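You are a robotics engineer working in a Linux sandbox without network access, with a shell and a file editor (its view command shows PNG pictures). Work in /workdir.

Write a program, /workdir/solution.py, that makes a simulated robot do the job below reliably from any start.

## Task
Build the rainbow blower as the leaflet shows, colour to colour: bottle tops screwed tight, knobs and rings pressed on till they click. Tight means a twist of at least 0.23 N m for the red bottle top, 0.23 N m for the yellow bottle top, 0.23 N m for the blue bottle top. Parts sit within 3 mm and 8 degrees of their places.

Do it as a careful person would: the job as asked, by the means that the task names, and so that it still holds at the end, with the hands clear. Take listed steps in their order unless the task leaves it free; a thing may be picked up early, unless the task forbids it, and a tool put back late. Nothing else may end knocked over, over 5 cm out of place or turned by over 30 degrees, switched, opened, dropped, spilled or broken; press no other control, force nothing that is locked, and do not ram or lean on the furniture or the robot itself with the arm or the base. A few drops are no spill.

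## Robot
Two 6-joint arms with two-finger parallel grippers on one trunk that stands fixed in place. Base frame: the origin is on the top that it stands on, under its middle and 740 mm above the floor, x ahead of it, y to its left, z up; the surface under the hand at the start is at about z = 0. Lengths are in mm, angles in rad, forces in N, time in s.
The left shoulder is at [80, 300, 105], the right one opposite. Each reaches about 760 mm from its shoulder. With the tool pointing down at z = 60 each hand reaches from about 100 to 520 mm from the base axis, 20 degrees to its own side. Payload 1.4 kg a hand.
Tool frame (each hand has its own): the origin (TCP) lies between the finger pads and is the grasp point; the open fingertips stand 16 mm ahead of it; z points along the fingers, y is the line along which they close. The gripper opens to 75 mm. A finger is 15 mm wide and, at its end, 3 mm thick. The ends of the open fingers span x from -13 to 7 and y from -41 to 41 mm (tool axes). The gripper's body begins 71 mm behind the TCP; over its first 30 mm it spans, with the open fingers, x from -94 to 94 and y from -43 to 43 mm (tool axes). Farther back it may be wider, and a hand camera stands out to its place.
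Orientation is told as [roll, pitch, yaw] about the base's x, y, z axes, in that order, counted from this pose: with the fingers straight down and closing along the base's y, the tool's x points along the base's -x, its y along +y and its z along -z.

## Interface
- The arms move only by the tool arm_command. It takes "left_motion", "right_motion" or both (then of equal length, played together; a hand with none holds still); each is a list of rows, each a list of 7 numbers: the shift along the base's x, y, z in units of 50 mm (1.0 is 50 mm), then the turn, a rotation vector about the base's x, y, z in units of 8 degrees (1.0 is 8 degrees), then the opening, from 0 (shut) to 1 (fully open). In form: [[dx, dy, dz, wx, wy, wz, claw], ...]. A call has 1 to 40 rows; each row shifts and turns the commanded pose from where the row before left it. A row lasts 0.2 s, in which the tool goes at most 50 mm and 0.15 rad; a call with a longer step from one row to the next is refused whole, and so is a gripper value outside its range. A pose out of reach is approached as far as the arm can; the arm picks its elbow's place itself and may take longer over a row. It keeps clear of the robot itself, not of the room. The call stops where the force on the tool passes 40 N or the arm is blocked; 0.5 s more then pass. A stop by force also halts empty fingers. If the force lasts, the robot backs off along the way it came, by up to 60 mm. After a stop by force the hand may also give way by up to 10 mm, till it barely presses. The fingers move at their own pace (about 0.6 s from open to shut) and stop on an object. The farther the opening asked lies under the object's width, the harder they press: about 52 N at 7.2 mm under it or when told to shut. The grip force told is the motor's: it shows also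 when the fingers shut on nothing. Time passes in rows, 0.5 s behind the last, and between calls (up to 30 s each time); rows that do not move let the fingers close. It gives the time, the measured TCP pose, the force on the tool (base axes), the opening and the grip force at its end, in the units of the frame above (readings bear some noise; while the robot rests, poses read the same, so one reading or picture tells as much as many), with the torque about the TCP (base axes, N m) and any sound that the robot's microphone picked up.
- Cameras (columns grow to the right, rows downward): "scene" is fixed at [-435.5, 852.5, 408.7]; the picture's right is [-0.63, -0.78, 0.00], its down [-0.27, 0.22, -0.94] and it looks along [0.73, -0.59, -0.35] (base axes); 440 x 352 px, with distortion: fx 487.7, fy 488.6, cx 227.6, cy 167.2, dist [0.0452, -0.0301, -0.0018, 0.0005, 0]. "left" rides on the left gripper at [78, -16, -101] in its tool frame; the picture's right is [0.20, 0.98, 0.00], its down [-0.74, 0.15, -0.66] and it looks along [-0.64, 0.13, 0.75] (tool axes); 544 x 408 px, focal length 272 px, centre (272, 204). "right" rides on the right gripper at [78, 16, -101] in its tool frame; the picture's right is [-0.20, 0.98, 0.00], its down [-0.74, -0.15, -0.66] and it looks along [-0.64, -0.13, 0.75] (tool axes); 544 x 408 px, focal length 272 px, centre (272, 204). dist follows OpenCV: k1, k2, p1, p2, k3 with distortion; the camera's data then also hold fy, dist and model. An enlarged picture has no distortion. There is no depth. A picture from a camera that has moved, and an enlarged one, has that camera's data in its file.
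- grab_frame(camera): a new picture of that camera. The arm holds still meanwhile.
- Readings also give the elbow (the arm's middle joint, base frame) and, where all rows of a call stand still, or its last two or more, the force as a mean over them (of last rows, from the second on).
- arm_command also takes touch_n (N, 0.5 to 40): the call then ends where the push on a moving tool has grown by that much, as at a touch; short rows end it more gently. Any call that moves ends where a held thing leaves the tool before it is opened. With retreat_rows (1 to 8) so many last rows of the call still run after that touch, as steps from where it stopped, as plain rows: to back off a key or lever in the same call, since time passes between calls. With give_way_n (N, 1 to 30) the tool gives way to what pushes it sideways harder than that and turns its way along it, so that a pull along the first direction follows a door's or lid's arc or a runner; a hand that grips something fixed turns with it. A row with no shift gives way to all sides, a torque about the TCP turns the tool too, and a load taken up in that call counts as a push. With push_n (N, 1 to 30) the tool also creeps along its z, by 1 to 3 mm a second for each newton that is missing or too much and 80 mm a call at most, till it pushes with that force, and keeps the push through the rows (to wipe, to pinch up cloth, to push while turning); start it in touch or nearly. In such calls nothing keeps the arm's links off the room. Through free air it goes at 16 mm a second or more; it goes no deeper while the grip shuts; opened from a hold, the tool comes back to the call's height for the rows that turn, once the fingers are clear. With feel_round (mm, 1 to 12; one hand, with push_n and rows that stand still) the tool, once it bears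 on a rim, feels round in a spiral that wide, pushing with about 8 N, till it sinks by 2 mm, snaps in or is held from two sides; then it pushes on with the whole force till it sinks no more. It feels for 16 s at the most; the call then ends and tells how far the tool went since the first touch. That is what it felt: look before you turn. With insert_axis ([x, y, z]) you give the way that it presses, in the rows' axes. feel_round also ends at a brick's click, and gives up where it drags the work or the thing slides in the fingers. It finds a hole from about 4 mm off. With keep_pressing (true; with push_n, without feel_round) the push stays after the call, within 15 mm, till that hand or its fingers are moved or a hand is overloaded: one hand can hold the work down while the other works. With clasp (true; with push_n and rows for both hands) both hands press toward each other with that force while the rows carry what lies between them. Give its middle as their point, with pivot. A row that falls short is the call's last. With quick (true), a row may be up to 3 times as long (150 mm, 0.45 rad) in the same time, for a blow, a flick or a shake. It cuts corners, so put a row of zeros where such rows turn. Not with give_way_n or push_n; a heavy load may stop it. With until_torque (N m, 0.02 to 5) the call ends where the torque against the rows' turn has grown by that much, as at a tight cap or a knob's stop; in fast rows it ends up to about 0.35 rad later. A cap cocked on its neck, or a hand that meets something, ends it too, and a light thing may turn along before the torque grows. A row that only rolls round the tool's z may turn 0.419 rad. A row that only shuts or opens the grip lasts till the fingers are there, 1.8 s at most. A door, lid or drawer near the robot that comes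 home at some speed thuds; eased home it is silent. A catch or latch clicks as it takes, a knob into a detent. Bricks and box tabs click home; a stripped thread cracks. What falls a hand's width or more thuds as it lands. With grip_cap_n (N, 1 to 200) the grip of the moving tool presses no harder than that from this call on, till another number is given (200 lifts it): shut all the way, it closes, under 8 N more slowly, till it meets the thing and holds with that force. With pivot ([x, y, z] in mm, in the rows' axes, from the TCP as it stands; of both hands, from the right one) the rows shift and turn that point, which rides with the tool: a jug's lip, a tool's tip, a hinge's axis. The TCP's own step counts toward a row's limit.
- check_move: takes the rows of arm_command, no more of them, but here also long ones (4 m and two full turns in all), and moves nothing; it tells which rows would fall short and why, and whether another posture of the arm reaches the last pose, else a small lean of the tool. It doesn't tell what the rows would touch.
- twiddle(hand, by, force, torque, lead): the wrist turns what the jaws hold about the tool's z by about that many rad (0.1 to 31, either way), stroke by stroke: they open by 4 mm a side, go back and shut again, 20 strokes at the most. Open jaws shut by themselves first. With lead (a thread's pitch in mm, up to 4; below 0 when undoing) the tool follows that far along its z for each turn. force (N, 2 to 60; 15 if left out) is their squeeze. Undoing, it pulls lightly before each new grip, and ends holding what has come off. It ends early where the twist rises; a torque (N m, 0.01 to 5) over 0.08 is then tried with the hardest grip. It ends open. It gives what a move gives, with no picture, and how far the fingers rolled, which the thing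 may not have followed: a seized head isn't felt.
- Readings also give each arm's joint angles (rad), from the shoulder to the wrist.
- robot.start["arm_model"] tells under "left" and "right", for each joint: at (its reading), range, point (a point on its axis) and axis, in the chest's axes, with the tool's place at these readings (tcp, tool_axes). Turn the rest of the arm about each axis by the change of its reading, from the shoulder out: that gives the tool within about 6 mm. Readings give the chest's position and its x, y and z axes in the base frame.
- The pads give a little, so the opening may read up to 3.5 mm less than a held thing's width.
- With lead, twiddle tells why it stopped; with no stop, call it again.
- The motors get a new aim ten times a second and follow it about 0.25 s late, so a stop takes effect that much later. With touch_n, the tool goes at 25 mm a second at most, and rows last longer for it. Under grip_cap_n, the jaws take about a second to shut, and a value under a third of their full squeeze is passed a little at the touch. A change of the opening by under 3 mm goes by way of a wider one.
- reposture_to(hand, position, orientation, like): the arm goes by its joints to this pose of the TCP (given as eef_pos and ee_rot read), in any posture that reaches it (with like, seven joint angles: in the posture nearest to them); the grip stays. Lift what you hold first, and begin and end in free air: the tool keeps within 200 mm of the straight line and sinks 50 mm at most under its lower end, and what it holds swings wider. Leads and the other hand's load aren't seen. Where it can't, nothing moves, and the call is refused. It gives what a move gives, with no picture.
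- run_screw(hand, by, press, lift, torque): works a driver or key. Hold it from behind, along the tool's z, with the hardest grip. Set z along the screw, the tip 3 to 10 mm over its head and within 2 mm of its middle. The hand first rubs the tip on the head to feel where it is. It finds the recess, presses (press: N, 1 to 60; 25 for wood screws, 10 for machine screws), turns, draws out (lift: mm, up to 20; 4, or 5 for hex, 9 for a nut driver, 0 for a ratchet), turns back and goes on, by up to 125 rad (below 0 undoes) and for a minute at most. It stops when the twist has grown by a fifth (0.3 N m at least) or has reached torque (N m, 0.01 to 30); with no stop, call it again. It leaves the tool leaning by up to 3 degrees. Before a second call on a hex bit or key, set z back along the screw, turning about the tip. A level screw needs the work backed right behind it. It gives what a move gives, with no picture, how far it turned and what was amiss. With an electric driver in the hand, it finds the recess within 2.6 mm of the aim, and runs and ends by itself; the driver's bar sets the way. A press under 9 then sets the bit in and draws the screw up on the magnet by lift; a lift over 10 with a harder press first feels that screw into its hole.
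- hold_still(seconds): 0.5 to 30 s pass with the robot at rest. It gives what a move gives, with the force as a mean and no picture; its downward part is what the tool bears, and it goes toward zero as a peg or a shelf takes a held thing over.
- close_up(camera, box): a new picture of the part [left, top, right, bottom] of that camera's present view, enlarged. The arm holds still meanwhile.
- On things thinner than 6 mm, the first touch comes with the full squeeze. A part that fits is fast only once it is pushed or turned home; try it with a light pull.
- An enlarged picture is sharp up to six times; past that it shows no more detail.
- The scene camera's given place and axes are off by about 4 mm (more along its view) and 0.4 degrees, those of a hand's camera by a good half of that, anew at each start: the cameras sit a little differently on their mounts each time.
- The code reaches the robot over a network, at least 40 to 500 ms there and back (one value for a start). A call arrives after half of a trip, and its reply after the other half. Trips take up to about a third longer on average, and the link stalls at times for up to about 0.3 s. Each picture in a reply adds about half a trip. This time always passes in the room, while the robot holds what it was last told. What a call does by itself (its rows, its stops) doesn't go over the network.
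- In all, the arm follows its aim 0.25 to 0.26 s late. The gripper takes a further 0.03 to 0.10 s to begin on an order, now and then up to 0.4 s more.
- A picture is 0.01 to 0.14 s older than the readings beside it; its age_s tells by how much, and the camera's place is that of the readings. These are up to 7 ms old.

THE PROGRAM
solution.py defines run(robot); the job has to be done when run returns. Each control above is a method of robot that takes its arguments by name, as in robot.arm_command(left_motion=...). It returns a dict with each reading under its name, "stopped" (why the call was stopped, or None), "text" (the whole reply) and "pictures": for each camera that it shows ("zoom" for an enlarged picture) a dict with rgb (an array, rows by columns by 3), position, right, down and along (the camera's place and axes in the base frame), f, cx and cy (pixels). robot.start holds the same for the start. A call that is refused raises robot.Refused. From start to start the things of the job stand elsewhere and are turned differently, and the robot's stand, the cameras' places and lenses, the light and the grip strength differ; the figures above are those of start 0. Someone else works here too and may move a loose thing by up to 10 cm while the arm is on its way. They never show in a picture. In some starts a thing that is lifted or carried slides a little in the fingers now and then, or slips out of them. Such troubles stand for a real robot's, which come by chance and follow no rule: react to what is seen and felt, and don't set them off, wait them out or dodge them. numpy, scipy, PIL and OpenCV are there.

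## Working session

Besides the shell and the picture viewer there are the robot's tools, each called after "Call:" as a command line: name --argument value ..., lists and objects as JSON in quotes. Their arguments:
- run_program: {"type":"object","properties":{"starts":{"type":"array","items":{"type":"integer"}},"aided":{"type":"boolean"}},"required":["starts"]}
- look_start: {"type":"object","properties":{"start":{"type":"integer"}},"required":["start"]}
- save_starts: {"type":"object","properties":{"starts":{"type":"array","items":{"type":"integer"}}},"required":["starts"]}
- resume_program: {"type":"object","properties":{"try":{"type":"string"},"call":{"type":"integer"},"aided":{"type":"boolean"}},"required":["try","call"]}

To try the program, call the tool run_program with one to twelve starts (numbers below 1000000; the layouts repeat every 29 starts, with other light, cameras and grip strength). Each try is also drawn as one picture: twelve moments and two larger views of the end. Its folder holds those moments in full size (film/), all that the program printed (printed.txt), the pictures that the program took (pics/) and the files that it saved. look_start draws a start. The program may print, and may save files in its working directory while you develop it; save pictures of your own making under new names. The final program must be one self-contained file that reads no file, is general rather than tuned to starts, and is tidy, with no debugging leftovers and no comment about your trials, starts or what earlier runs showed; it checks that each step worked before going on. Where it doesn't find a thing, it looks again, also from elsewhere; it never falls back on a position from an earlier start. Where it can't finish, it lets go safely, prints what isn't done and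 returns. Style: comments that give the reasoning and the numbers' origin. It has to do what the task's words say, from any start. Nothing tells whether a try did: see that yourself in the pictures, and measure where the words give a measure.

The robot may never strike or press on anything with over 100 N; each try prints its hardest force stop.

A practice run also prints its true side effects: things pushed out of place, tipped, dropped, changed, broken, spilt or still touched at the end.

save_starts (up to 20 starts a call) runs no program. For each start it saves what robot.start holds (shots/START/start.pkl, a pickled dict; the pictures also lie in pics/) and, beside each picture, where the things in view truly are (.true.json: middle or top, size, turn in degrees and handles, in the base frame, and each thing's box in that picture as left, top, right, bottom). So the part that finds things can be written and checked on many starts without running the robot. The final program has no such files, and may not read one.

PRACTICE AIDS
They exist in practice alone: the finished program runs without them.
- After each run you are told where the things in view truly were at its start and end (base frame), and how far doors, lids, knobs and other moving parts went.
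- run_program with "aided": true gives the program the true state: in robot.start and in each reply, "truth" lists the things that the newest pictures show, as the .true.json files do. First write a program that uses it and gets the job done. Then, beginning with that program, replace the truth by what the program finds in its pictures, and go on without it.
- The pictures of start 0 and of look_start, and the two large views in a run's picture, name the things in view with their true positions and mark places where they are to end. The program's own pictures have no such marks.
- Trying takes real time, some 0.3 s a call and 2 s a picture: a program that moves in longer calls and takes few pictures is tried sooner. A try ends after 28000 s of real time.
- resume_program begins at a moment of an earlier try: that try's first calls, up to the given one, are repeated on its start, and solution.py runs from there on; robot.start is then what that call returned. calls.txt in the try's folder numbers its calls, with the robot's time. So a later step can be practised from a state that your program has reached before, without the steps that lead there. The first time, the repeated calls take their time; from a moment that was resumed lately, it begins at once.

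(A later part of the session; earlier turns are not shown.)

Call:
run_program --starts '[22,23,24,25,26,27,28,60,64,67,70,73]' --aided false

```text
start 22: the program ran to its end; ended at 1009 s after 712 calls; force stops 0; side effects: none; picture: runs/029_start22/film.png
truly, at the start (base frame, mm): air box middle [187.0, 19.0, 23.0], turned -79.0 degrees; check valve middle [316.0, 70.0, 14.0], turned -128.0 degrees; red terry pad middle [181.0, -250.0, 7.0], turned 26.0 degrees; check valve middle [515.0, 145.0, 14.0], turned -40.0 degrees; yellow terry pad middle [395.0, -270.0, 7.0], turned 172.0 degrees; check valve middle [306.0, 283.0, 14.0], turned -91.0 degrees; blue terry pad middle [336.0, -146.0, 7.0], turned 103.0 degrees; red tap knob middle [368.0, -345.0, 10.0], turned 125.0 degrees; red bottle top middle [530.0, 16.0, 42.0], turned -100.0 degrees; red clamp ring middle [413.0, 252.0, 11.0], turned 161.0 degrees; yellow tap knob middle [272.0, -270.0, 10.0], turned 155.0 degrees; yellow bottle top middle [348.0, 154.0, 42.0], turned 17.0 degrees; yellow clamp ring middle [255.0, 356.0, 11.0], turned 120.0 degrees; blue tap knob middle [406.0, -194.0, 10.0], turned -35.0 degrees; blue bottle top middle [570.0, 240.0, 42.0], turned 56.0 degrees; blue clamp ring middle [501.0, 350.0, 11.0], turned -131.0 degrees
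truly, at the end (base frame, mm): air box middle [188.0, 20.0, 23.0], turned -79.0 degrees; check valve middle [225.0, -59.0, 46.0], turned -136.0 degrees; red terry pad middle [190.0, 127.0, 119.0], turned 118.0 degrees; yellow terry pad middle [207.0, 33.0, 119.0], turned -131.0 degrees; blue terry pad middle [224.0, -60.0, 119.0], turned 129.0 degrees; red tap knob middle [132.0, 116.0, 42.0], turned -150.0 degrees; red bottle top middle [190.0, 127.0, 77.0], turned -58.0 degrees; red clamp ring middle [190.0, 127.0, 119.0], turned 112.0 degrees; yellow tap knob middle [149.0, 23.0, 42.0], turned -143.0 degrees; yellow clamp ring middle [207.0, 34.0, 119.0], turned 26.0 degrees; blue tap knob middle [167.0, -71.0, 42.0], turned 13.0 degrees; blue bottle top middle [225.0, -60.0, 77.0], turned 52.0 degrees; blue clamp ring middle [225.0, -60.0, 119.0], turned 158.0 degrees; bottle top holder middle [445.0, 0.0, 11.0], turned -90.0 degrees
The yellow bottle top is tight: 0.48 N m after 2.02 turns.
The red bottle top is tight: 0.51 N m after 2.05 turns.
The blue bottle top is tight: 0.62 N m after 2.03 turns.
The blower is built.

start 23: the program ran to its end; ended at 1029 s after 776 calls; force stops 0; side effects: none; picture: runs/029_start23/film.png
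truly, at the start (base frame, mm): air box middle [267.0, -92.0, 23.0], turned -84.0 degrees; check valve middle [467.0, 56.0, 14.0], turned 97.0 degrees; red terry pad middle [142.0, -82.0, 7.0], turned -115.0 degrees; check valve middle [59.0, 129.0, 14.0], turned -19.0 degrees; yellow terry pad middle [388.0, -297.0, 7.0], turned 134.0 degrees; check valve middle [107.0, 20.0, 14.0], turned -81.0 degrees; blue terry pad middle [380.0, -461.0, 7.0], turned -18.0 degrees; red tap knob middle [241.0, -475.0, 10.0], turned 150.0 degrees; red bottle top middle [225.0, -324.0, 42.0], turned 87.0 degrees; red clamp ring middle [375.0, 128.0, 11.0], turned 133.0 degrees; yellow tap knob middle [140.0, -197.0, 10.0], turned 16.0 degrees; yellow bottle top middle [492.0, -327.0, 42.0], turned 180.0 degrees; yellow clamp ring middle [268.0, 303.0, 11.0], turned 127.0 degrees; blue tap knob middle [166.0, -418.0, 10.0], turned -31.0 degrees; blue bottle top middle [485.0, -54.0, 42.0], turned 167.0 degrees; blue clamp ring middle [224.0, 194.0, 11.0], turned -73.0 degrees
truly, at the end (base frame, mm): air box middle [268.0, -92.0, 23.0], turned -84.0 degrees; red terry pad middle [278.0, 15.0, 119.0], turned -140.0 degrees; check valve middle [298.0, -174.0, 46.0], turned -97.0 degrees; yellow terry pad middle [288.0, -79.0, 119.0], turned 178.0 degrees; check valve middle [288.0, -80.0, 46.0], turned -121.0 degrees; blue terry pad middle [299.0, -174.0, 119.0], turned 42.0 degrees; red tap knob middle [220.0, 9.0, 42.0], turned -96.0 degrees; red clamp ring middle [278.0, 15.0, 119.0], turned 116.0 degrees; yellow tap knob middle [230.0, -86.0, 42.0], turned 44.0 degrees; yellow bottle top middle [288.0, -80.0, 77.0], turned -61.0 degrees; yellow clamp ring middle [288.0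, -80.0, 119.0], turned 36.0 degrees; blue tap knob middle [240.0, -180.0, 42.0], turned 87.0 degrees; blue bottle top middle [298.0, -174.0, 77.0], turned -123.0 degrees; blue clamp ring middle [298.0, -174.0, 119.0], turned -132.0 degrees; bottle top holder middle [395.0, -100.0, 11.0], turned -90.0 degrees; leaflet middle [639.0, -104.0, 133.0], turned -92.0 degrees
blue valve: the check valve is not where it was
The red bottle top is tight: 0.53 N m after 2.03 turns.
The blue bottle top is tight: 0.49 N m after 2.05 turns.
The yellow bottle top is tight: 0.48 N m after 2.02 turns.
The blower is built.

start 24: the program ran to its end; ended at 1188 s after 808 calls; force stops 0; side effects: none; picture: runs/029_start24/film.png
truly, at the start (base frame, mm): air box middle [293.0, 157.0, 23.0], turned -88.0 degrees; check valve middle [151.0, 274.0, 14.0], turned 59.0 degrees; check valve middle [144.0, 94.0, 14.0], turned 171.0 degrees; check valve middle [306.0, 458.0, 14.0], turned 129.0 degrees; blue terry pad middle [341.0, -154.0, 7.0], turned 131.0 degrees; red tap knob middle [478.0, -115.0, 10.0], turned -74.0 degrees; red bottle top middle [191.0, 378.0, 42.0], turned 161.0 degrees; red clamp ring middle [429.0, 368.0, 11.0], turned 2.0 degrees; yellow tap knob middle [547.0, -120.0, 10.0], turned -118.0 degrees; yellow bottle top middle [159.0, 30.0, 42.0], turned -14.0 degrees; yellow clamp ring middle [443.0, 498.0, 11.0], turned -132.0 degrees; blue tap knob middle [530.0, 90.0, 10.0], turned 139.0 degrees; blue bottle top middle [550.0, 390.0, 42.0], turned 96.0 degrees; bottle top holder middle [445.0, 150.0, 11.0], turned -90.0 degrees; leaflet middle [692.0, 130.0, 133.0], turned -94.0 degrees
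truly, at the end (base frame, mm): air box middle [293.0, 157.0, 23.0], turned -88.0 degrees; check valve middle [314.0, 168.0, 46.0], turned 15.0 degrees; red terry pad middle [312.0, 263.0, 119.0], turned -33.0 degrees; check valve middle [317.0, 72.0, 46.0], turned -151.0 degrees; yellow terry pad middle [315.0, 167.0, 119.0], turned -16.0 degrees; check valve middle [311.0, 262.0, 46.0], turned 85.0 degrees; blue terry pad middle [317.0, 72.0, 119.0], turned 163.0 degrees; red tap knob middle [253.0, 261.0, 42.0], turned -12.0 degrees; red bottle top middle [312.0, 262.0, 77.0], turned -116.0 degrees; red clamp ring middle [312.0, 262.0, 119.0], turned -17.0 degrees; yellow tap knob middle [255.0, 166.0, 42.0], turned -65.0 degrees; yellow bottle top middle [314.0, 167.0, 77.0], turned 112.0 degrees; yellow clamp ring middle [314.0, 167.0, 119.0], turned 170.0 degrees; blue tap knob middle [258.0, 71.0, 42.0], turned 112.0 degrees; blue bottle top middle [317.0, 72.0, 77.0], turned 107.0 degrees; blue clamp ring middle [317.0, 72.0, 119.0], turned -6.0 degrees
The yellow bottle top is tight: 0.49 N m after 2.04 turns.
The red bottle top is tight: 0.50 N m after 2.04 turns.
The blue bottle top is tight: 0.55 N m after 2.04 turns.
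The blower is built.

start 25: the program ran to its end; ended at 848 s after 691 calls; force stops 0; side effects: none; picture: runs/029_start25/film.png
truly, at the start (base frame, mm): air box middle [299.0, -275.0, 23.0], turned -95.0 degrees; check valve middle [421.0, -68.0, 14.0], turned -100.0 degrees; red terry pad middle [142.0, -403.0, 7.0], turned 46.0 degrees; check valve middle [533.0, -4.0, 14.0], turned 43.0 degrees; yellow terry pad middle [532.0, -355.0, 7.0], turned -91.0 degrees; blue terry pad middle [159.0, -599.0, 7.0], turned 92.0 degrees; red tap knob middle [224.0, -473.0, 10.0], turned -94.0 degrees; red bottle top middle [509.0, -439.0, 42.0], turned -176.0 degrees; yellow tap knob middle [333.0, -527.0, 10.0], turned 149.0 degrees; yellow bottle top middle [374.0, -636.0, 42.0], turned 88.0 degrees; yellow clamp ring middle [111.0, -68.0, 11.0], turned 118.0 degrees; blue tap knob middle [152.0, -265.0, 10.0], turned 172.0 degrees; blue bottle top middle [432.0, -504.0, 42.0], turned 89.0 degrees; blue clamp ring middle [161.0, 105.0, 11.0], turned 2.0 degrees; bottle top holder middle [445.0, -250.0, 11.0], turned -90.0 degrees
truly, at the end (base frame, mm): air box middle [299.0, -275.0, 23.0], turned -96.0 degrees; check valve middle [331.0, -173.0, 46.0], turned -106.0 degrees; red terry pad middle [331.0, -174.0, 119.0], turned 62.0 degrees; check valve middle [313.0, -362.0, 46.0], turned -2.0 degrees; yellow terry pad middle [322.0, -268.0, 119.0], turned -81.0 degrees; check valve middle [321.0, -268.0, 46.0], turned 134.0 degrees; blue terry pad middle [313.0, -362.0, 119.0], turned 147.0 degrees; red tap knob middle [272.0, -167.0, 42.0], turned -17.0 degrees; red bottle top middle [331.0, -173.0, 77.0], turned -76.0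 degrees; red clamp ring middle [331.0, -173.0, 119.0], turned -15.0 degrees; yellow tap knob middle [263.0, -262.0, 42.0], turned -162.0 degrees; yellow bottle top middle [322.0, -268.0, 77.0], turned -157.0 degrees; yellow clamp ring middle [322.0, -268.0, 119.0], turned 48.0 degrees; blue tap knob middle [254.0, -356.0, 42.0], turned 180.0 degrees; blue bottle top middle [313.0, -362.0, 77.0], turned 176.0 degrees; blue clamp ring middle [313.0, -362.0, 119.0], turned -86.0 degrees
The blue bottle top is tight: 0.47 N m after 2.03 turns.
The red bottle top is tight: 0.50 N m after 2.02 turns.
The yellow bottle top is tight: 0.49 N m after 2.03 turns.
The blower is built.

start 26: the program ran to its end; ended at 1034 s after 742 calls; force stops 0; side effects: none; picture: runs/029_start26/film.png
truly, at the start (base frame, mm): air box middle [296.0, -193.0, 23.0], turned -86.0 degrees; red terry pad middle [271.0, -489.0, 7.0], turned -117.0 degrees; check valve middle [281.0, 207.0, 14.0], turned 104.0 degrees; yellow terry pad middle [428.0, -328.0, 7.0], turned 25.0 degrees; blue terry pad middle [479.0, -558.0, 7.0], turned -170.0 degrees; red tap knob middle [317.0, -564.0, 10.0], turned -88.0 degrees; red bottle top middle [446.0, -422.0, 42.0], turned 172.0 degrees; red clamp ring middle [358.0, 135.0, 11.0], turned -100.0 degrees; yellow tap knob middle [200.0, -506.0, 10.0], turned 7.0 degrees; yellow bottle top middle [437.0, 43.0, 42.0], turned 114.0 degrees; yellow clamp ring middle [230.0, 64.0, 11.0], turned 163.0 degrees; blue tap knob middle [261.0, -374.0, 10.0], turned -178.0 degrees; blue bottle top middle [160.0, -234.0, 42.0], turned 76.0 degrees; blue clamp ring middle [176.0, 243.0, 11.0], turned 68.0 degrees; bottle top holder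 middle [445.0, -150.0, 11.0], turned -90.0 degrees; leaflet middle [682.0, -115.0, 133.0], turned -92.0 degrees
truly, at the end (base frame, mm): air box middle [297.0, -193.0, 23.0], turned -87.0 degrees; check valve middle [317.0, -182.0, 46.0], turned -42.0 degrees; red terry pad middle [313.0, -87.0, 119.0], turned -31.0 degrees; check valve middle [312.0, -87.0, 46.0], turned 69.0 degrees; yellow terry pad middle [318.0, -183.0, 119.0], turned 36.0 degrees; check valve middle [323.0, -277.0, 46.0], turned -21.0 degrees; blue terry pad middle [324.0, -276.0, 119.0], turned -130.0 degrees; red tap knob middle [254.0, -91.0, 42.0], turned 6.0 degrees; red bottle top middle [313.0, -87.0, 77.0], turned -40.0 degrees; red clamp ring middle [313.0, -87.0, 119.0], turned -127.0 degrees; yellow tap knob middle [259.0, -185.0, 42.0], turned 100.0 degrees; yellow bottle top middle [318.0, -182.0, 77.0], turned 164.0 degrees; yellow clamp ring middle [318.0, -182.0, 119.0], turned 122.0 degrees; blue tap knob middle [264.0, -280.0, 42.0], turned -160.0 degrees; blue bottle top middle [323.0, -277.0, 77.0], turned 179.0 degrees; blue clamp ring middle [323.0, -277.0, 119.0], turned -48.0 degrees
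The blue bottle top is tight: 0.49 N m after 2.04 turns.
The yellow bottle top is tight: 0.51 N m after 2.02 turns.
The red bottle top is tight: 0.48 N m after 2.04 turns.
The blower is built.

start 27: the program ran to its end; ended at 1104 s after 741 calls; force stops 0; side effects: none; picture: runs/029_start27/film.png
truly, at the start (base frame, mm): air box middle [293.0, -64.0, 23.0], turned -89.0 degrees; check valve middle [201.0, 284.0, 14.0], turned 138.0 degrees; red terry pad middle [261.0, -305.0, 7.0], turned -162.0 degrees; check valve middle [560.0, 114.0, 14.0], turned -76.0 degrees; yellow terry pad middle [404.0, -294.0, 7.0], turned -31.0 degrees; check valve middle [150.0, 160.0, 14.0], turned 35.0 degrees; blue terry pad middle [153.0, -395.0, 7.0], turned 149.0 degrees; red tap knob middle [421.0, -219.0, 10.0], turned 58.0 degrees; red bottle top middle [530.0, -46.0, 42.0], turned 99.0 degrees; red clamp ring middle [445.0, 139.0, 11.0], turned 108.0 degrees; yellow tap knob middle [497.0, -248.0, 10.0], turned -8.0 degrees; yellow bottle top middle [536.0, -172.0, 42.0], turned -119.0 degrees; yellow clamp ring middle [168.0, 61.0, 11.0], turned 162.0 degrees; blue tap knob middle [506.0, -326.0, 10.0], turned -33.0 degrees; blue bottle top middle [172.0, -75.0, 42.0], turned -98.0 degrees; blue clamp ring middle [237.0, 198.0, 11.0], turned -72.0 degrees
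truly, at the end (base frame, mm): air box middle [296.0, -65.0, 23.0], turned -90.0 degrees; red terry pad middle [318.0, 40.0, 119.0], turned -94.0 degrees; yellow terry pad middle [318.0, -55.0, 119.0], turned 14.0 degrees; check valve middle [318.0, -150.0, 46.0], turned -17.0 degrees; blue terry pad middle [317.0, -150.0, 119.0], turned 167.0 degrees; red tap knob middle [259.0, 40.0, 42.0], turned 111.0 degrees; red bottle top middle [318.0, 40.0, 77.0], turned 175.0 degrees; red clamp ring middle [318.0, 40.0, 119.0], turned 86.0 degrees; yellow tap knob middle [259.0, -55.0, 42.0], turned 51.0 degrees; yellow bottle top middle [318.0, -55.0, 77.0], turned -28.0 degrees; yellow clamp ring middle [318.0, -55.0, 119.0], turned 132.0 degrees; blue tap knob middle [259.0, -150.0, 42.0], turned 5.0 degrees; blue bottle top middle [318.0, -150.0, 77.0], turned -15.0 degrees; blue clamp ring middle [318.0, -150.0, 119.0], turned -57.0 degrees; bottle top holder middle [445.0, -50.0, 11.0], turned -90.0 degrees
The blue bottle top is tight: 0.54 N m after 2.02 turns.
The red bottle top is tight: 0.47 N m after 2.03 turns.
The yellow bottle top is tight: 0.51 N m after 2.03 turns.
The blower is built.

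start 28: the program ran to its end; ended at 1139 s after 819 calls; force stops 0; side effects: none; picture: runs/029_start28/film.png
truly, at the start (base frame, mm): air box middle [307.0, 84.0, 23.0], turned -85.0 degrees; check valve middle [512.0, 128.0, 14.0], turned -64.0 degrees; red terry pad middle [248.0, -132.0, 7.0], turned -25.0 degrees; check valve middle [150.0, -8.0, 14.0], turned 176.0 degrees; yellow terry pad middle [488.0, -234.0, 7.0], turned 136.0 degrees; check valve middle [207.0, 286.0, 14.0], turned 49.0 degrees; blue terry pad middle [390.0, -307.0, 7.0], turned -121.0 degrees; red tap knob middle [93.0, 45.0, 10.0], turned -172.0 degrees; red bottle top middle [519.0, -139.0, 42.0], turned -146.0 degrees; red clamp ring middle [177.0, 136.0, 11.0], turned 163.0 degrees; yellow tap knob middle [138.0, -210.0, 10.0], turned -103.0 degrees; yellow bottle top middle [402.0, -181.0, 42.0], turned -105.0 degrees; yellow clamp ring middle [355.0, 351.0, 11.0], turned -67.0 degrees; blue tap knob middle [176.0, -256.0, 10.0], turned -83.0 degrees; blue bottle top middle [516.0, 234.0, 42.0], turned -127.0 degrees; blue clamp ring middle [519.0, 327.0, 11.0], turned 80.0 degrees
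truly, at the end (base frame, mm): air box middle [307.0, 84.0, 23.0], turned -85.0 degrees; red terry pad middle [321.0, 190.0, 119.0], turned 25.0 degrees; check valve middle [336.0, 1.0, 46.0], turned -157.0 degrees; yellow terry pad middle [328.0, 96.0, 119.0], turned -175.0 degrees; blue terry pad middle [336.0, 0.0, 119.0], turned -72.0 degrees; red tap knob middle [262.0, 186.0, 42.0], turned -122.0 degrees; red bottle top middle [320.0, 190.0, 77.0], turned -155.0 degrees; red clamp ring middle [320.0, 190.0, 119.0], turned -177.0 degrees; yellow tap knob middle [269.0, 91.0, 42.0], turned -53.0 degrees; yellow bottle top middle [328.0, 96.0, 77.0], turned -68.0 degrees; yellow clamp ring middle [328.0, 96.0, 119.0], turned -114.0 degrees; blue tap knob middle [277.0, -4.0, 42.0], turned -19.0 degrees; blue bottle top middle [336.0, 1.0, 77.0], turned -113.0 degrees; blue clamp ring middle [336.0, 1.0, 119.0], turned 32.0 degrees; bottle top holder middle [445.0, 50.0, 11.0], turned -90.0 degrees
The yellow bottle top is tight: 0.48 N m after 2.13 turns.
The blue bottle top is tight: 0.47 N m after 2.02 turns.
red bottle: the red bottle top is not where it was
The red bottle top is tight: 0.50 N m after 2.03 turns.
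The blower is built.

start 60: the program ran to its end; ended at 942 s after 686 calls; force stops 0; side effects: none; picture: runs/029_start60/film.png
truly, at the start (base frame, mm): air box middle [317.0, 282.0, 23.0], turned -95.0 degrees; check valve middle [206.0, 274.0, 14.0], turned 92.0 degrees; red terry pad middle [251.0, -176.0, 7.0], turned -102.0 degrees; check valve middle [174.0, 157.0, 14.0], turned -68.0 degrees; yellow terry pad middle [140.0, -69.0, 7.0], turned -132.0 degrees; check valve middle [344.0, 568.0, 14.0], turned 9.0 degrees; blue terry pad middle [377.0, -84.0, 7.0], turned 26.0 degrees; red tap knob middle [125.0, 58.0, 10.0], turned -100.0 degrees; red bottle top middle [506.0, 147.0, 42.0], turned 77.0 degrees; red clamp ring middle [236.0, 619.0, 11.0], turned 61.0 degrees; yellow tap knob middle [441.0, -16.0, 10.0], turned -105.0 degrees; yellow bottle top middle [306.0, 14.0, 42.0], turned 86.0 degrees; yellow clamp ring middle [433.0, 665.0, 11.0], turned 169.0 degrees; blue tap knob middle [496.0, 41.0, 10.0], turned -178.0 degrees; blue bottle top middle [503.0, 462.0, 42.0], turned -29.0 degrees; blue clamp ring middle [179.0, 424.0, 11.0], turned -37.0 degrees
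truly, at the end (base frame, mm): air box middle [317.0, 282.0, 23.0], turned -96.0 degrees; check valve middle [349.0, 384.0, 46.0], turned 85.0 degrees; red terry pad middle [350.0, 384.0, 119.0], turned -3.0 degrees; check valve middle [331.0, 194.0, 46.0], turned -52.0 degrees; yellow terry pad middle [340.0, 289.0, 119.0], turned -55.0 degrees; check valve middle [340.0, 289.0, 46.0], turned -35.0 degrees; blue terry pad middle [330.0, 195.0, 119.0], turned 57.0 degrees; red tap knob middle [291.0, 390.0, 42.0], turned 21.0 degrees; red bottle top middle [349.0, 384.0, 77.0], turned -159.0 degrees; red clamp ring middle [349.0, 384.0, 119.0], turned 9.0 degrees; yellow bottle top middle [340.0, 289.0, 77.0], turned -129.0 degrees; yellow clamp ring middle [340.0, 289.0, 119.0], turned 112.0 degrees; blue tap knob middle [272.0, 201.0, 42.0], turned -175.0 degrees; blue bottle top middle [330.0, 195.0, 77.0], turned 12.0 degrees; blue clamp ring middle [330.0, 195.0, 119.0], turned -147.0 degrees; bottle top holder middle [469.0, 322.0, 11.0], turned -96.0 degrees
The blue bottle top is tight: 0.51 N m after 2.03 turns.
The red bottle top is tight: 0.49 N m after 2.03 turns.
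The yellow bottle top is tight: 0.50 N m after 2.03 turns.
The blower is built.

start 64: the program ran to its end; ended at 1459 s after 837 calls; force stops 0; side effects: none; picture: runs/029_start64/film.png
truly, at the start (base frame, mm): air box middle [326.0, 100.0, 23.0], turned -88.0 degrees; check valve middle [508.0, 53.0, 14.0], turned 173.0 degrees; red terry pad middle [403.0, -281.0, 7.0], turned 20.0 degrees; check valve middle [318.0, 334.0, 14.0], turned 95.0 degrees; yellow terry pad middle [410.0, -139.0, 7.0], turned -167.0 degrees; check valve middle [266.0, 308.0, 14.0], turned -153.0 degrees; blue terry pad middle [177.0, -178.0, 7.0], turned -22.0 degrees; red tap knob middle [406.0, -201.0, 10.0], turned 1.0 degrees; red bottle top middle [134.0, -67.0, 42.0], turned 35.0 degrees; red clamp ring middle [305.0, 486.0, 11.0], turned 88.0 degrees; yellow tap knob middle [479.0, -176.0, 10.0], turned 136.0 degrees; yellow bottle top middle [314.0, -287.0, 42.0], turned -155.0 degrees; yellow clamp ring middle [204.0, 159.0, 11.0], turned -81.0 degrees; blue tap knob middle [276.0, -169.0, 10.0], turned -154.0 degrees; blue bottle top middle [491.0, 237.0, 42.0], turned -69.0 degrees; blue clamp ring middle [393.0, 375.0, 11.0], turned 13.0 degrees
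truly, at the end (base frame, mm): air box middle [326.0, 100.0, 23.0], turned -88.0 degrees; check valve middle [350.0, 16.0, 46.0], turned -160.0 degrees; red terry pad middle [345.0, 205.0, 119.0], turned 134.0 degrees; check valve middle [344.0, 205.0, 46.0], turned 67.0 degrees; yellow terry pad middle [348.0, 110.0, 119.0], turned -136.0 degrees; check valve middle [348.0, 110.0, 46.0], turned 153.0 degrees; blue terry pad middle [351.0, 15.0, 119.0], turned -65.0 degrees; red tap knob middle [286.0, 204.0, 42.0], turned 71.0 degrees; red bottle top middle [345.0, 205.0, 77.0], turned -171.0 degrees; red clamp ring middle [345.0, 205.0, 119.0], turned 29.0 degrees; yellow tap knob middle [289.0, 109.0, 42.0], turned -177.0 degrees; yellow bottle top middle [348.0, 110.0, 77.0], turned -70.0 degrees; yellow clamp ring middle [348.0, 110.0, 119.0], turned -94.0 degrees; blue tap knob middle [292.0, 14.0, 42.0], turned -138.0 degrees; blue bottle top middle [351.0, 15.0, 77.0], turned -50.0 degrees; blue clamp ring middle [351.0, 15.0, 119.0], turned -45.0 degrees
blue valve: the check valve is not where it was
The blue bottle top is tight: 0.49 N m after 2.03 turns.
The red bottle top is tight: 0.48 N m after 2.03 turns.
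The yellow bottle top is tight: 0.50 N m after 2.03 turns.
The blower is built.

start 67: the program ran to its end; ended at 1240 s after 801 calls; force stops 0; side effects: none; picture: runs/029_start67/film.png
truly, at the start (base frame, mm): air box middle [324.0, -64.0, 23.0], turned -93.0 degrees; check valve middle [313.0, 293.0, 14.0], turned -164.0 degrees; red terry pad middle [362.0, -336.0, 7.0], turned 86.0 degrees; check valve middle [218.0, 55.0, 14.0], turned -59.0 degrees; yellow terry pad middle [521.0, -70.0, 7.0], turned 40.0 degrees; check valve middle [244.0, 286.0, 14.0], turned -156.0 degrees; blue terry pad middle [447.0, -270.0, 7.0], turned -136.0 degrees; red tap knob middle [153.0, -12.0, 10.0], turned 127.0 degrees; red bottle top middle [485.0, 45.0, 42.0], turned 80.0 degrees; red clamp ring middle [162.0, 155.0, 11.0], turned 48.0 degrees; yellow bottle top middle [256.0, -362.0, 42.0], turned -159.0 degrees; yellow clamp ring middle [514.0, 249.0, 11.0], turned 140.0 degrees; blue tap knob middle [205.0, -277.0, 10.0], turned -39.0 degrees; blue bottle top middle [327.0, 183.0, 42.0], turned 117.0 degrees; blue clamp ring middle [460.0, 129.0, 11.0], turned 168.0 degrees; bottle top holder middle [439.0, -71.0, 11.0], turned -90.0 degrees
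truly, at the end (base frame, mm): air box middle [324.0, -64.0, 23.0], turned -93.0 degrees; red terry pad middle [351.0, 40.0, 119.0], turned 142.0 degrees; check valve middle [341.0, -149.0, 46.0], turned -101.0 degrees; yellow terry pad middle [346.0, -55.0, 119.0], turned 52.0 degrees; check valve middle [346.0, -54.0, 46.0], turned 126.0 degrees; blue terry pad middle [342.0, -149.0, 119.0], turned -109.0 degrees; red tap knob middle [292.0, 43.0, 42.0], turned 116.0 degrees; red bottle top middle [351.0, 40.0, 77.0], turned 146.0 degrees; red clamp ring middle [351.0, 40.0, 119.0], turned 22.0 degrees; yellow tap knob middle [287.0, -52.0, 42.0], turned 180.0 degrees; yellow bottle top middle [346.0, -55.0, 77.0], turned -56.0 degrees; yellow clamp ring middle [346.0, -55.0, 119.0], turned 91.0 degrees; blue tap knob middle [282.0, -146.0, 42.0], turned 32.0 degrees; blue bottle top middle [341.0, -150.0, 77.0], turned 123.0 degrees; blue clamp ring middle [341.0, -150.0, 119.0], turned 77.0 degrees; bottle top holder middle [438.0, -71.0, 11.0], turned -90.0 degrees
The red bottle top is tight: 0.48 N m after 2.04 turns.
The blue bottle top is tight: 0.47 N m after 2.04 turns.
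The yellow bottle top is tight: 0.49 N m after 2.03 turns.
The blower is built.

start 70: the program ran to its end; ended at 1047 s after 775 calls; force stops 0; side effects: none; picture: runs/029_start70/film.png
truly, at the start (base frame, mm): air box middle [198.0, -124.0, 23.0], turned 179.0 degrees; check valve middle [93.0, 183.0, 14.0], turned -67.0 degrees; check valve middle [512.0, 14.0, 14.0], turned 22.0 degrees; yellow terry pad middle [556.0, -311.0, 7.0], turned 174.0 degrees; check valve middle [255.0, -17.0, 14.0], turned -15.0 degrees; blue terry pad middle [346.0, -313.0, 7.0], turned -169.0 degrees; red tap knob middle [195.0, -259.0, 10.0], turned -52.0 degrees; red bottle top middle [531.0, 233.0, 42.0], turned 67.0 degrees; red clamp ring middle [295.0, 357.0, 11.0], turned -149.0 degrees; yellow tap knob middle [333.0, -425.0, 10.0], turned -87.0 degrees; yellow bottle top middle [526.0, -84.0, 42.0], turned 174.0 degrees; yellow clamp ring middle [269.0, 98.0, 11.0], turned 131.0 degrees; blue tap knob middle [364.0, 42.0, 10.0], turned 103.0 degrees; blue bottle top middle [532.0, -174.0, 42.0], turned -39.0 degrees; blue clamp ring middle [268.0, 201.0, 11.0], turned -48.0 degrees; bottle top holder middle [445.0, -50.0, 11.0], turned -90.0 degrees
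truly, at the end (base frame, mm): air box middle [198.0, -125.0, 23.0], turned 180.0 degrees; red terry pad middle [303.0, -148.0, 119.0], turned 103.0 degrees; check valve middle [208.0, -147.0, 46.0], turned 63.0 degrees; yellow terry pad middle [207.0, -147.0, 119.0], turned -135.0 degrees; check valve middle [303.0, -147.0, 46.0], turned -39.0 degrees; blue terry pad middle [113.0, -146.0, 119.0], turned -79.0 degrees; red tap knob middle [304.0, -89.0, 42.0], turned -1.0 degrees; red bottle top middle [303.0, -148.0, 77.0], turned 53.0 degrees; red clamp ring middle [303.0, -148.0, 119.0], turned 110.0 degrees; yellow tap knob middle [209.0, -88.0, 42.0], turned 2.0 degrees; yellow bottle top middle [208.0, -147.0, 77.0], turned -88.0 degrees; yellow clamp ring middle [208.0, -147.0, 119.0], turned 116.0 degrees; blue tap knob middle [114.0, -87.0, 42.0], turned 65.0 degrees; blue clamp ring middle [113.0, -146.0, 119.0], turned -115.0 degrees; bottle top holder middle [445.0, -50.0, 11.0], turned -90.0 degrees
blue valve: the right hand is held up short of its aim
The yellow bottle top is tight: 0.53 N m after 2.04 turns.
The blue bottle top is tight: 0.55 N m after 2.04 turns.
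The red bottle top is tight: 0.53 N m after 2.03 turns.
red ring: the left hand is held up short of its aim
The blower is built.

start 73: the program ran to its end; ended at 1380 s after 866 calls; force stops 0; side effects: none; picture: runs/029_start73/film.png
truly, at the start (base frame, mm): air box middle [242.0, 69.0, 23.0], turned -91.0 degrees; check valve middle [299.0, 309.0, 14.0], turned -107.0 degrees; red terry pad middle [201.0, -231.0, 7.0], turned 86.0 degrees; check valve middle [475.0, 322.0, 14.0], turned 34.0 degrees; yellow terry pad middle [396.0, -107.0, 7.0], turned 158.0 degrees; blue terry pad middle [135.0, -69.0, 7.0], turned -100.0 degrees; red tap knob middle [273.0, -259.0, 10.0], turned 0.0 degrees; red bottle top middle [367.0, 7.0, 26.0], turned 145.0 degrees; red clamp ring middle [379.0, 314.0, 11.0], turned -74.0 degrees; yellow bottle top middle [107.0, 78.0, 42.0], turned 139.0 degrees; yellow clamp ring middle [50.0, 487.0, 11.0], turned 66.0 degrees; blue tap knob middle [302.0, -192.0, 10.0], turned 58.0 degrees; blue bottle top middle [462.0, 413.0, 42.0], turned -63.0 degrees; blue clamp ring middle [204.0, 383.0, 11.0], turned -18.0 degrees; bottle top holder middle [414.0, 131.0, 11.0], turned -80.0 degrees; leaflet middle [624.0, 68.0, 133.0], turned -95.0 degrees
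truly, at the end (base frame, mm): air box middle [242.0, 69.0, 23.0], turned -91.0 degrees; red terry pad middle [266.0, 173.0, 119.0], turned 99.0 degrees; check valve middle [264.0, 78.0, 46.0], turned -12.0 degrees; yellow terry pad middle [264.0, 79.0, 119.0], turned 180.0 degrees; check valve middle [263.0, -16.0, 46.0], turned 152.0 degrees; blue terry pad middle [264.0, -17.0, 119.0], turned -109.0 degrees; red tap knob middle [206.0, 174.0, 42.0], turned 35.0 degrees; red bottle top middle [265.0, 173.0, 77.0], turned 109.0 degrees; red clamp ring middle [265.0, 173.0, 119.0], turned -105.0 degrees; yellow tap knob middle [205.0, 79.0, 42.0], turned 164.0 degrees; yellow bottle top middle [264.0, 78.0, 77.0], turned -138.0 degrees; yellow clamp ring middle [264.0, 78.0, 119.0], turned -84.0 degrees; blue tap knob middle [204.0, -16.0, 42.0], turned 95.0 degrees; blue bottle top middle [263.0, -17.0, 77.0], turned -77.0 degrees; blue clamp ring middle [263.0, -17.0, 119.0], turned -131.0 degrees; bottle top holder middle [414.0, 131.0, 11.0], turned -80.0 degrees
blue valve: the left hand is held up short of its aim
blue valve: the left hand is held up short of its aim
The red bottle top is tight: 0.56 N m after 2.03 turns.
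The yellow bottle top is tight: 0.47 N m after 2.03 turns.
The blue bottle top is tight: 0.47 N m after 2.03 turns.
red pad: the red terry pad is not seen in its place
red pad: the fingers closed to 29 mm, not on the red terry pad
The blower is built.
```

```bash
cd /workdir && cmp solution.py runs/029_solution.py && echo same && wc -l solution.py && ls runs | grep 029 && ls runs/029_start22 && python3 -m py_compile solution.py && grep -n -i -E "open\(|imread|pickle|truth|start [0-9]|trial|earlier run|debug" solution.py | head -20
```

```text
same
2351 solution.py
029_solution.py
029_start22
029_start23
029_start24
029_start25
029_start26
029_start27
029_start28
029_start60
029_start64
029_start67
029_start70
029_start73
calls.txt
film
film.png
pics
printed.txt
solution.py
```

View /workdir/runs/029_start22/film.png

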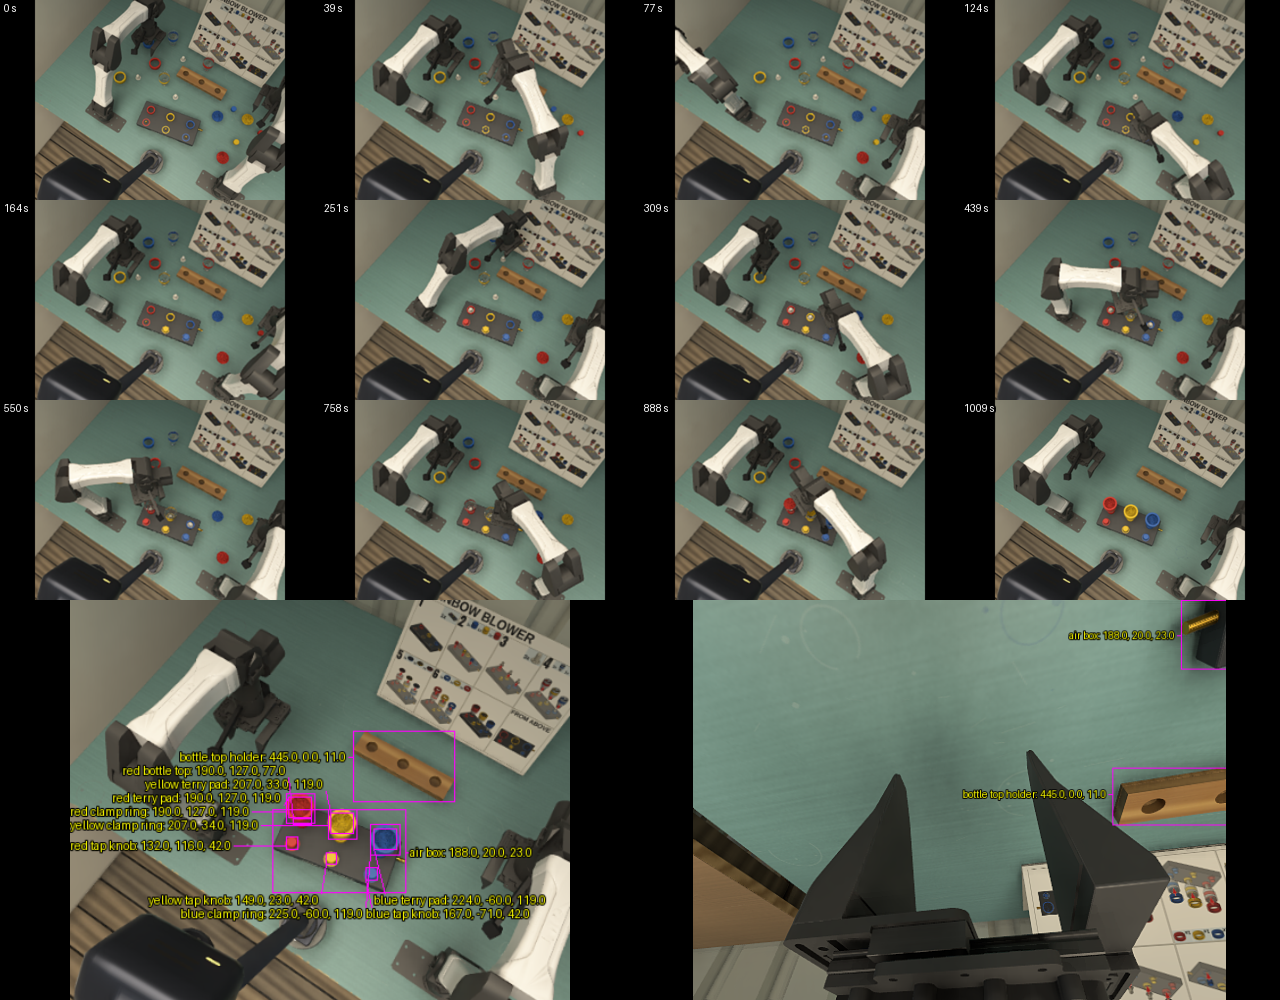

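View /workdir/runs/029_start28/film.png

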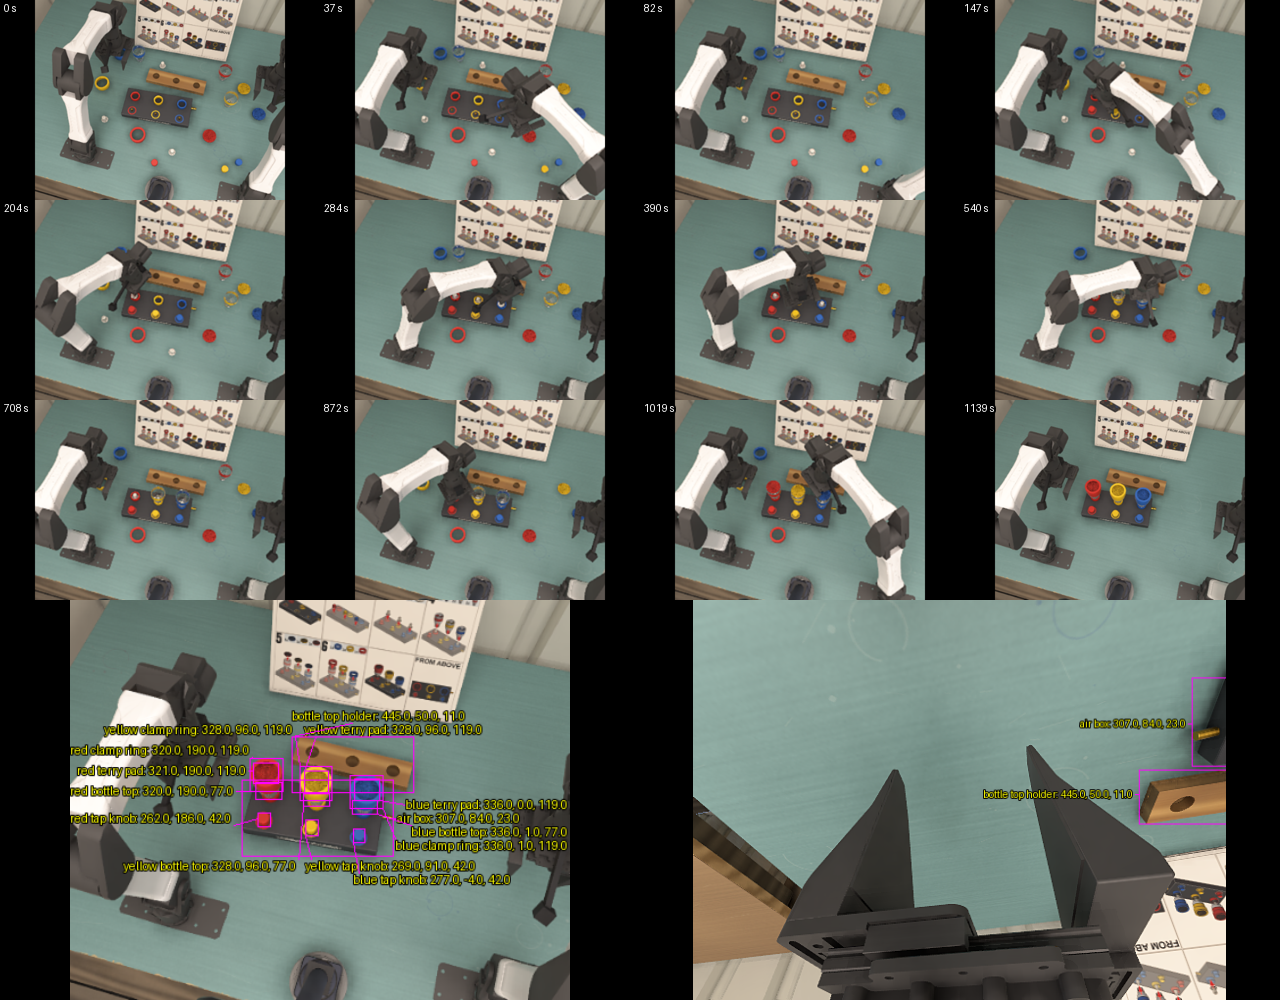

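View /workdir/runs/029_start73/film.png

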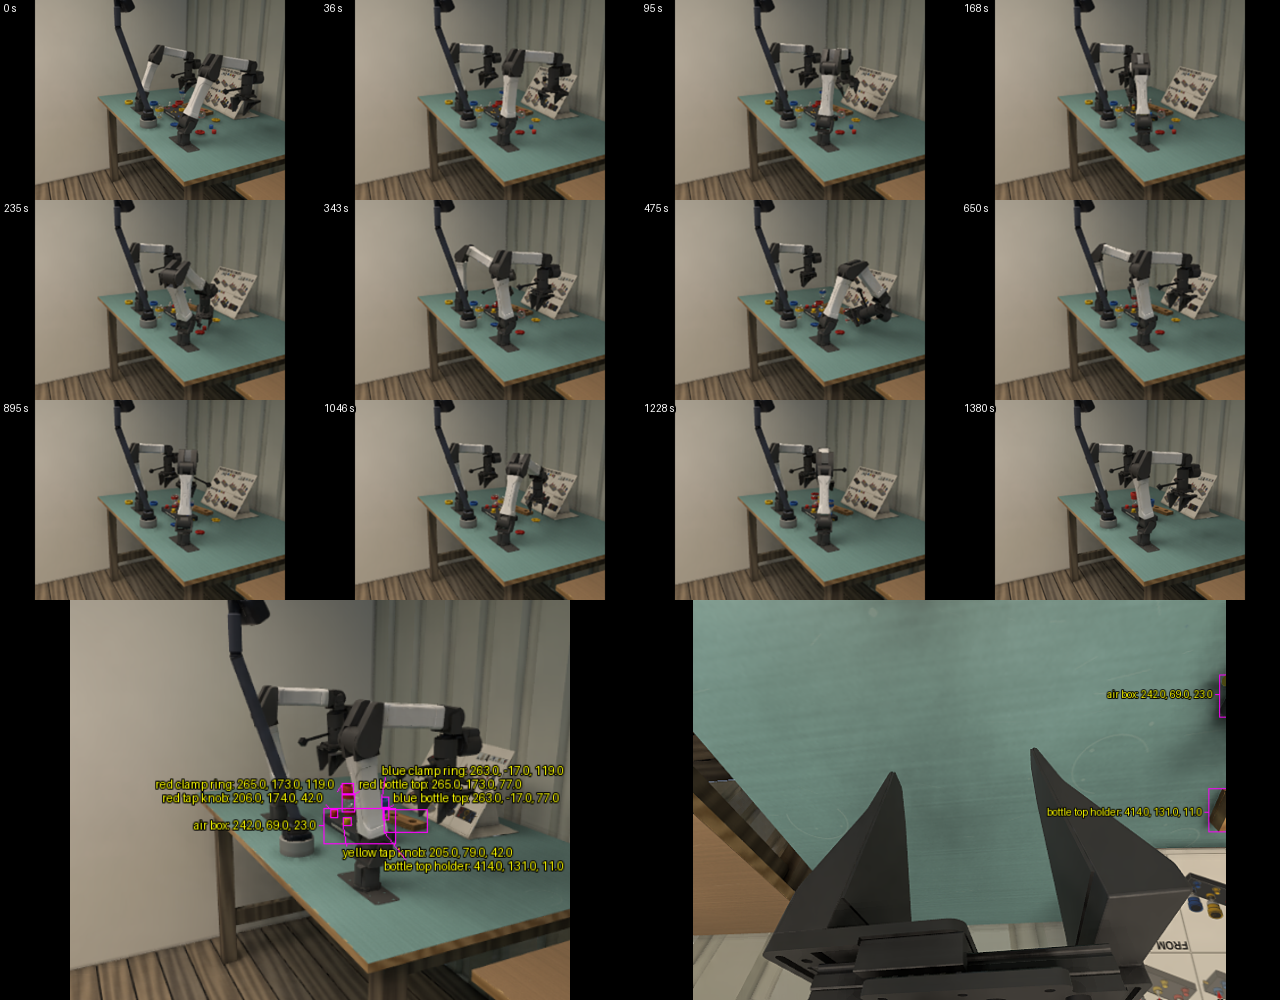

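```bash
cd /workdir && for s in 22 23 24 25 26 27 28 60 64 67 70 73; do echo "== $s"; cat runs/029_start$s/printed.txt | cut -c1-220; ls runs/029_start$s/film | tail -3 | tr '\n' ' '; echo; done
```

```text
== 22
The yellow bottle top is tight: 0.48 N m after 2.02 turns.
The red bottle top is tight: 0.51 N m after 2.05 turns.
The blue bottle top is tight: 0.62 N m after 2.03 turns.
The blower is built.
09_758s.png 10_888s.png 11_1009s.png 
== 23
blue valve: the check valve is not where it was
The red bottle top is tight: 0.53 N m after 2.03 turns.
The blue bottle top is tight: 0.49 N m after 2.05 turns.
The yellow bottle top is tight: 0.48 N m after 2.02 turns.
The blower is built.
09_764s.png 10_893s.png 11_1029s.png 
== 24
The yellow bottle top is tight: 0.49 N m after 2.04 turns.
The red bottle top is tight: 0.50 N m after 2.04 turns.
The blue bottle top is tight: 0.55 N m after 2.04 turns.
The blower is built.
09_909s.png 10_1063s.png 11_1188s.png 
== 25
The blue bottle top is tight: 0.47 N m after 2.03 turns.
The red bottle top is tight: 0.50 N m after 2.02 turns.
The yellow bottle top is tight: 0.49 N m after 2.03 turns.
The blower is built.
09_682s.png 10_757s.png 11_848s.png 
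== 26
The blue bottle top is tight: 0.49 N m after 2.04 turns.
The yellow bottle top is tight: 0.51 N m after 2.02 turns.
The red bottle top is tight: 0.48 N m after 2.04 turns.
The blower is built.
09_806s.png 10_893s.png 11_1034s.png 
== 27
The blue bottle top is tight: 0.54 N m after 2.02 turns.
The red bottle top is tight: 0.47 N m after 2.03 turns.
The yellow bottle top is tight: 0.51 N m after 2.03 turns.
The blower is built.
09_851s.png 10_946s.png 11_1104s.png 
== 28
The yellow bottle top is tight: 0.48 N m after 2.13 turns.
The blue bottle top is tight: 0.47 N m after 2.02 turns.
red bottle: the red bottle top is not where it was
The red bottle top is tight: 0.50 N m after 2.03 turns.
The blower is built.
09_872s.png 10_1019s.png 11_1139s.png 
== 60
The blue bottle top is tight: 0.51 N m after 2.03 turns.
The red bottle top is tight: 0.49 N m after 2.03 turns.
The yellow bottle top is tight: 0.50 N m after 2.03 turns.
The blower is built.
09_746s.png 10_845s.png 11_942s.png 
== 64
blue valve: the check valve is not where it was
The blue bottle top is tight: 0.49 N m after 2.03 turns.
The red bottle top is tight: 0.48 N m after 2.03 turns.
The yellow bottle top is tight: 0.50 N m after 2.03 turns.
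The blower is built.
09_1073s.png 10_1253s.png 11_1459s.png 
== 67
The red bottle top is tight: 0.48 N m after 2.04 turns.
The blue bottle top is tight: 0.47 N m after 2.04 turns.
The yellow bottle top is tight: 0.49 N m after 2.03 turns.
The blower is built.
09_914s.png 10_1069s.png 11_1240s.png 
== 70
blue valve: the right hand is held up short of its aim
The yellow bottle top is tight: 0.53 N m after 2.04 turns.
The blue bottle top is tight: 0.55 N m after 2.04 turns.
The red bottle top is tight: 0.53 N m after 2.03 turns.
red ring: the left hand is held up short of its aim
The blower is built.
09_806s.png 10_943s.png 11_1047s.png 
== 73
blue valve: the left hand is held up short of its aim
blue valve: the left hand is held up short of its aim
The red bottle top is tight: 0.56 N m after 2.03 turns.
The yellow bottle top is tight: 0.47 N m after 2.03 turns.
The blue bottle top is tight: 0.47 N m after 2.03 turns.
red pad: the red terry pad is not seen in its place
red pad: the fingers closed to 29 mm, not on the red terry pad
The blower is built.
09_1046s.png 10_1228s.png 11_1380s.png 
```

```bash
cd /workdir && for s in 22 23 24 25 26 27 28 60 64 67 70 73; do echo "== $s: $(ls runs/029_start$s/pics | grep png | wc -l) $(ls runs/029_start$s/pics | grep png | sort -V | tail -6 | tr '\n' ' ')"; done; tail -30 runs/029_start73/calls.txt | cut -c1-160; sed -n '/^def run/,$p' solution.py
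```

```text
== 22: 221 745_left.png 746_zoom.png 748_left.png 749_zoom.png 759_left.png 760_zoom.png 
== 23: 234 804_left.png 805_zoom.png 807_left.png 808_zoom.png 826_left.png 827_zoom.png 
== 24: 251 843_left.png 844_zoom.png 847_left.png 848_zoom.png 860_left.png 861_zoom.png 
== 25: 219 720_right.png 721_zoom.png 725_right.png 726_zoom.png 740_right.png 741_zoom.png 
== 26: 231 777_right.png 778_zoom.png 780_right.png 781_zoom.png 791_right.png 792_zoom.png 
== 27: 227 768_left.png 769_zoom.png 774_left.png 775_zoom.png 790_left.png 791_zoom.png 
== 28: 238 854_left.png 855_zoom.png 857_left.png 858_zoom.png 873_left.png 874_zoom.png 
== 60: 214 718_left.png 719_zoom.png 721_left.png 722_zoom.png 735_left.png 736_zoom.png 
== 64: 256 876_left.png 877_zoom.png 879_left.png 880_zoom.png 889_left.png 890_zoom.png 
== 67: 239 838_left.png 839_zoom.png 841_left.png 842_zoom.png 853_left.png 854_zoom.png 
== 70: 233 809_right.png 810_zoom.png 813_right.png 814_zoom.png 826_right.png 827_zoom.png 
== 73: 261 903_left.png 904_zoom.png 906_left.png 907_zoom.png 918_left.png 919_zoom.png 
837 1338.3 s close_up
838 1344.6 s arm_command
839 1344.9 s grab_frame
840 1345.4 s close_up
841 1347.1 s arm_command
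842 1347.4 s grab_frame
843 1347.8 s close_up
844 1349.2 s arm_command
845 1351.0 s arm_command
846 1352.2 s arm_command
847 1357.7 s arm_command
848 1358.0 s grab_frame
849 1358.3 s close_up
850 1360.2 s arm_command
851 1360.5 s grab_frame
852 1361.0 s close_up
853 1362.6 s arm_command
854 1364.2 s arm_command
855 1365.8 s arm_command
856 1367.4 s arm_command
857 1369.0 s arm_command
858 1370.6 s arm_command
859 1371.6 s reposture_to
860 1372.9 s arm_command
861 1374.1 s arm_command
862 1374.4 s grab_frame
863 1375.1 s close_up
864 1376.3 s reposture_to
865 1377.3 s reposture_to
866 1379.5 s arm_command
def run(robot):
    builder = Builder(robot)
    try:
        builder.build()
    except (*SETBACKS, robot.Refused) as trouble:
        print(f'Stopped: {trouble}')
    builder.withdraw()
    undone = [f'{COLOUR_NAMES[colour]} {kind}' for kind, colour in builder.undone()]
    print('Not done: ' + ', '.join(undone) if undone else 'The blower is built.')
```

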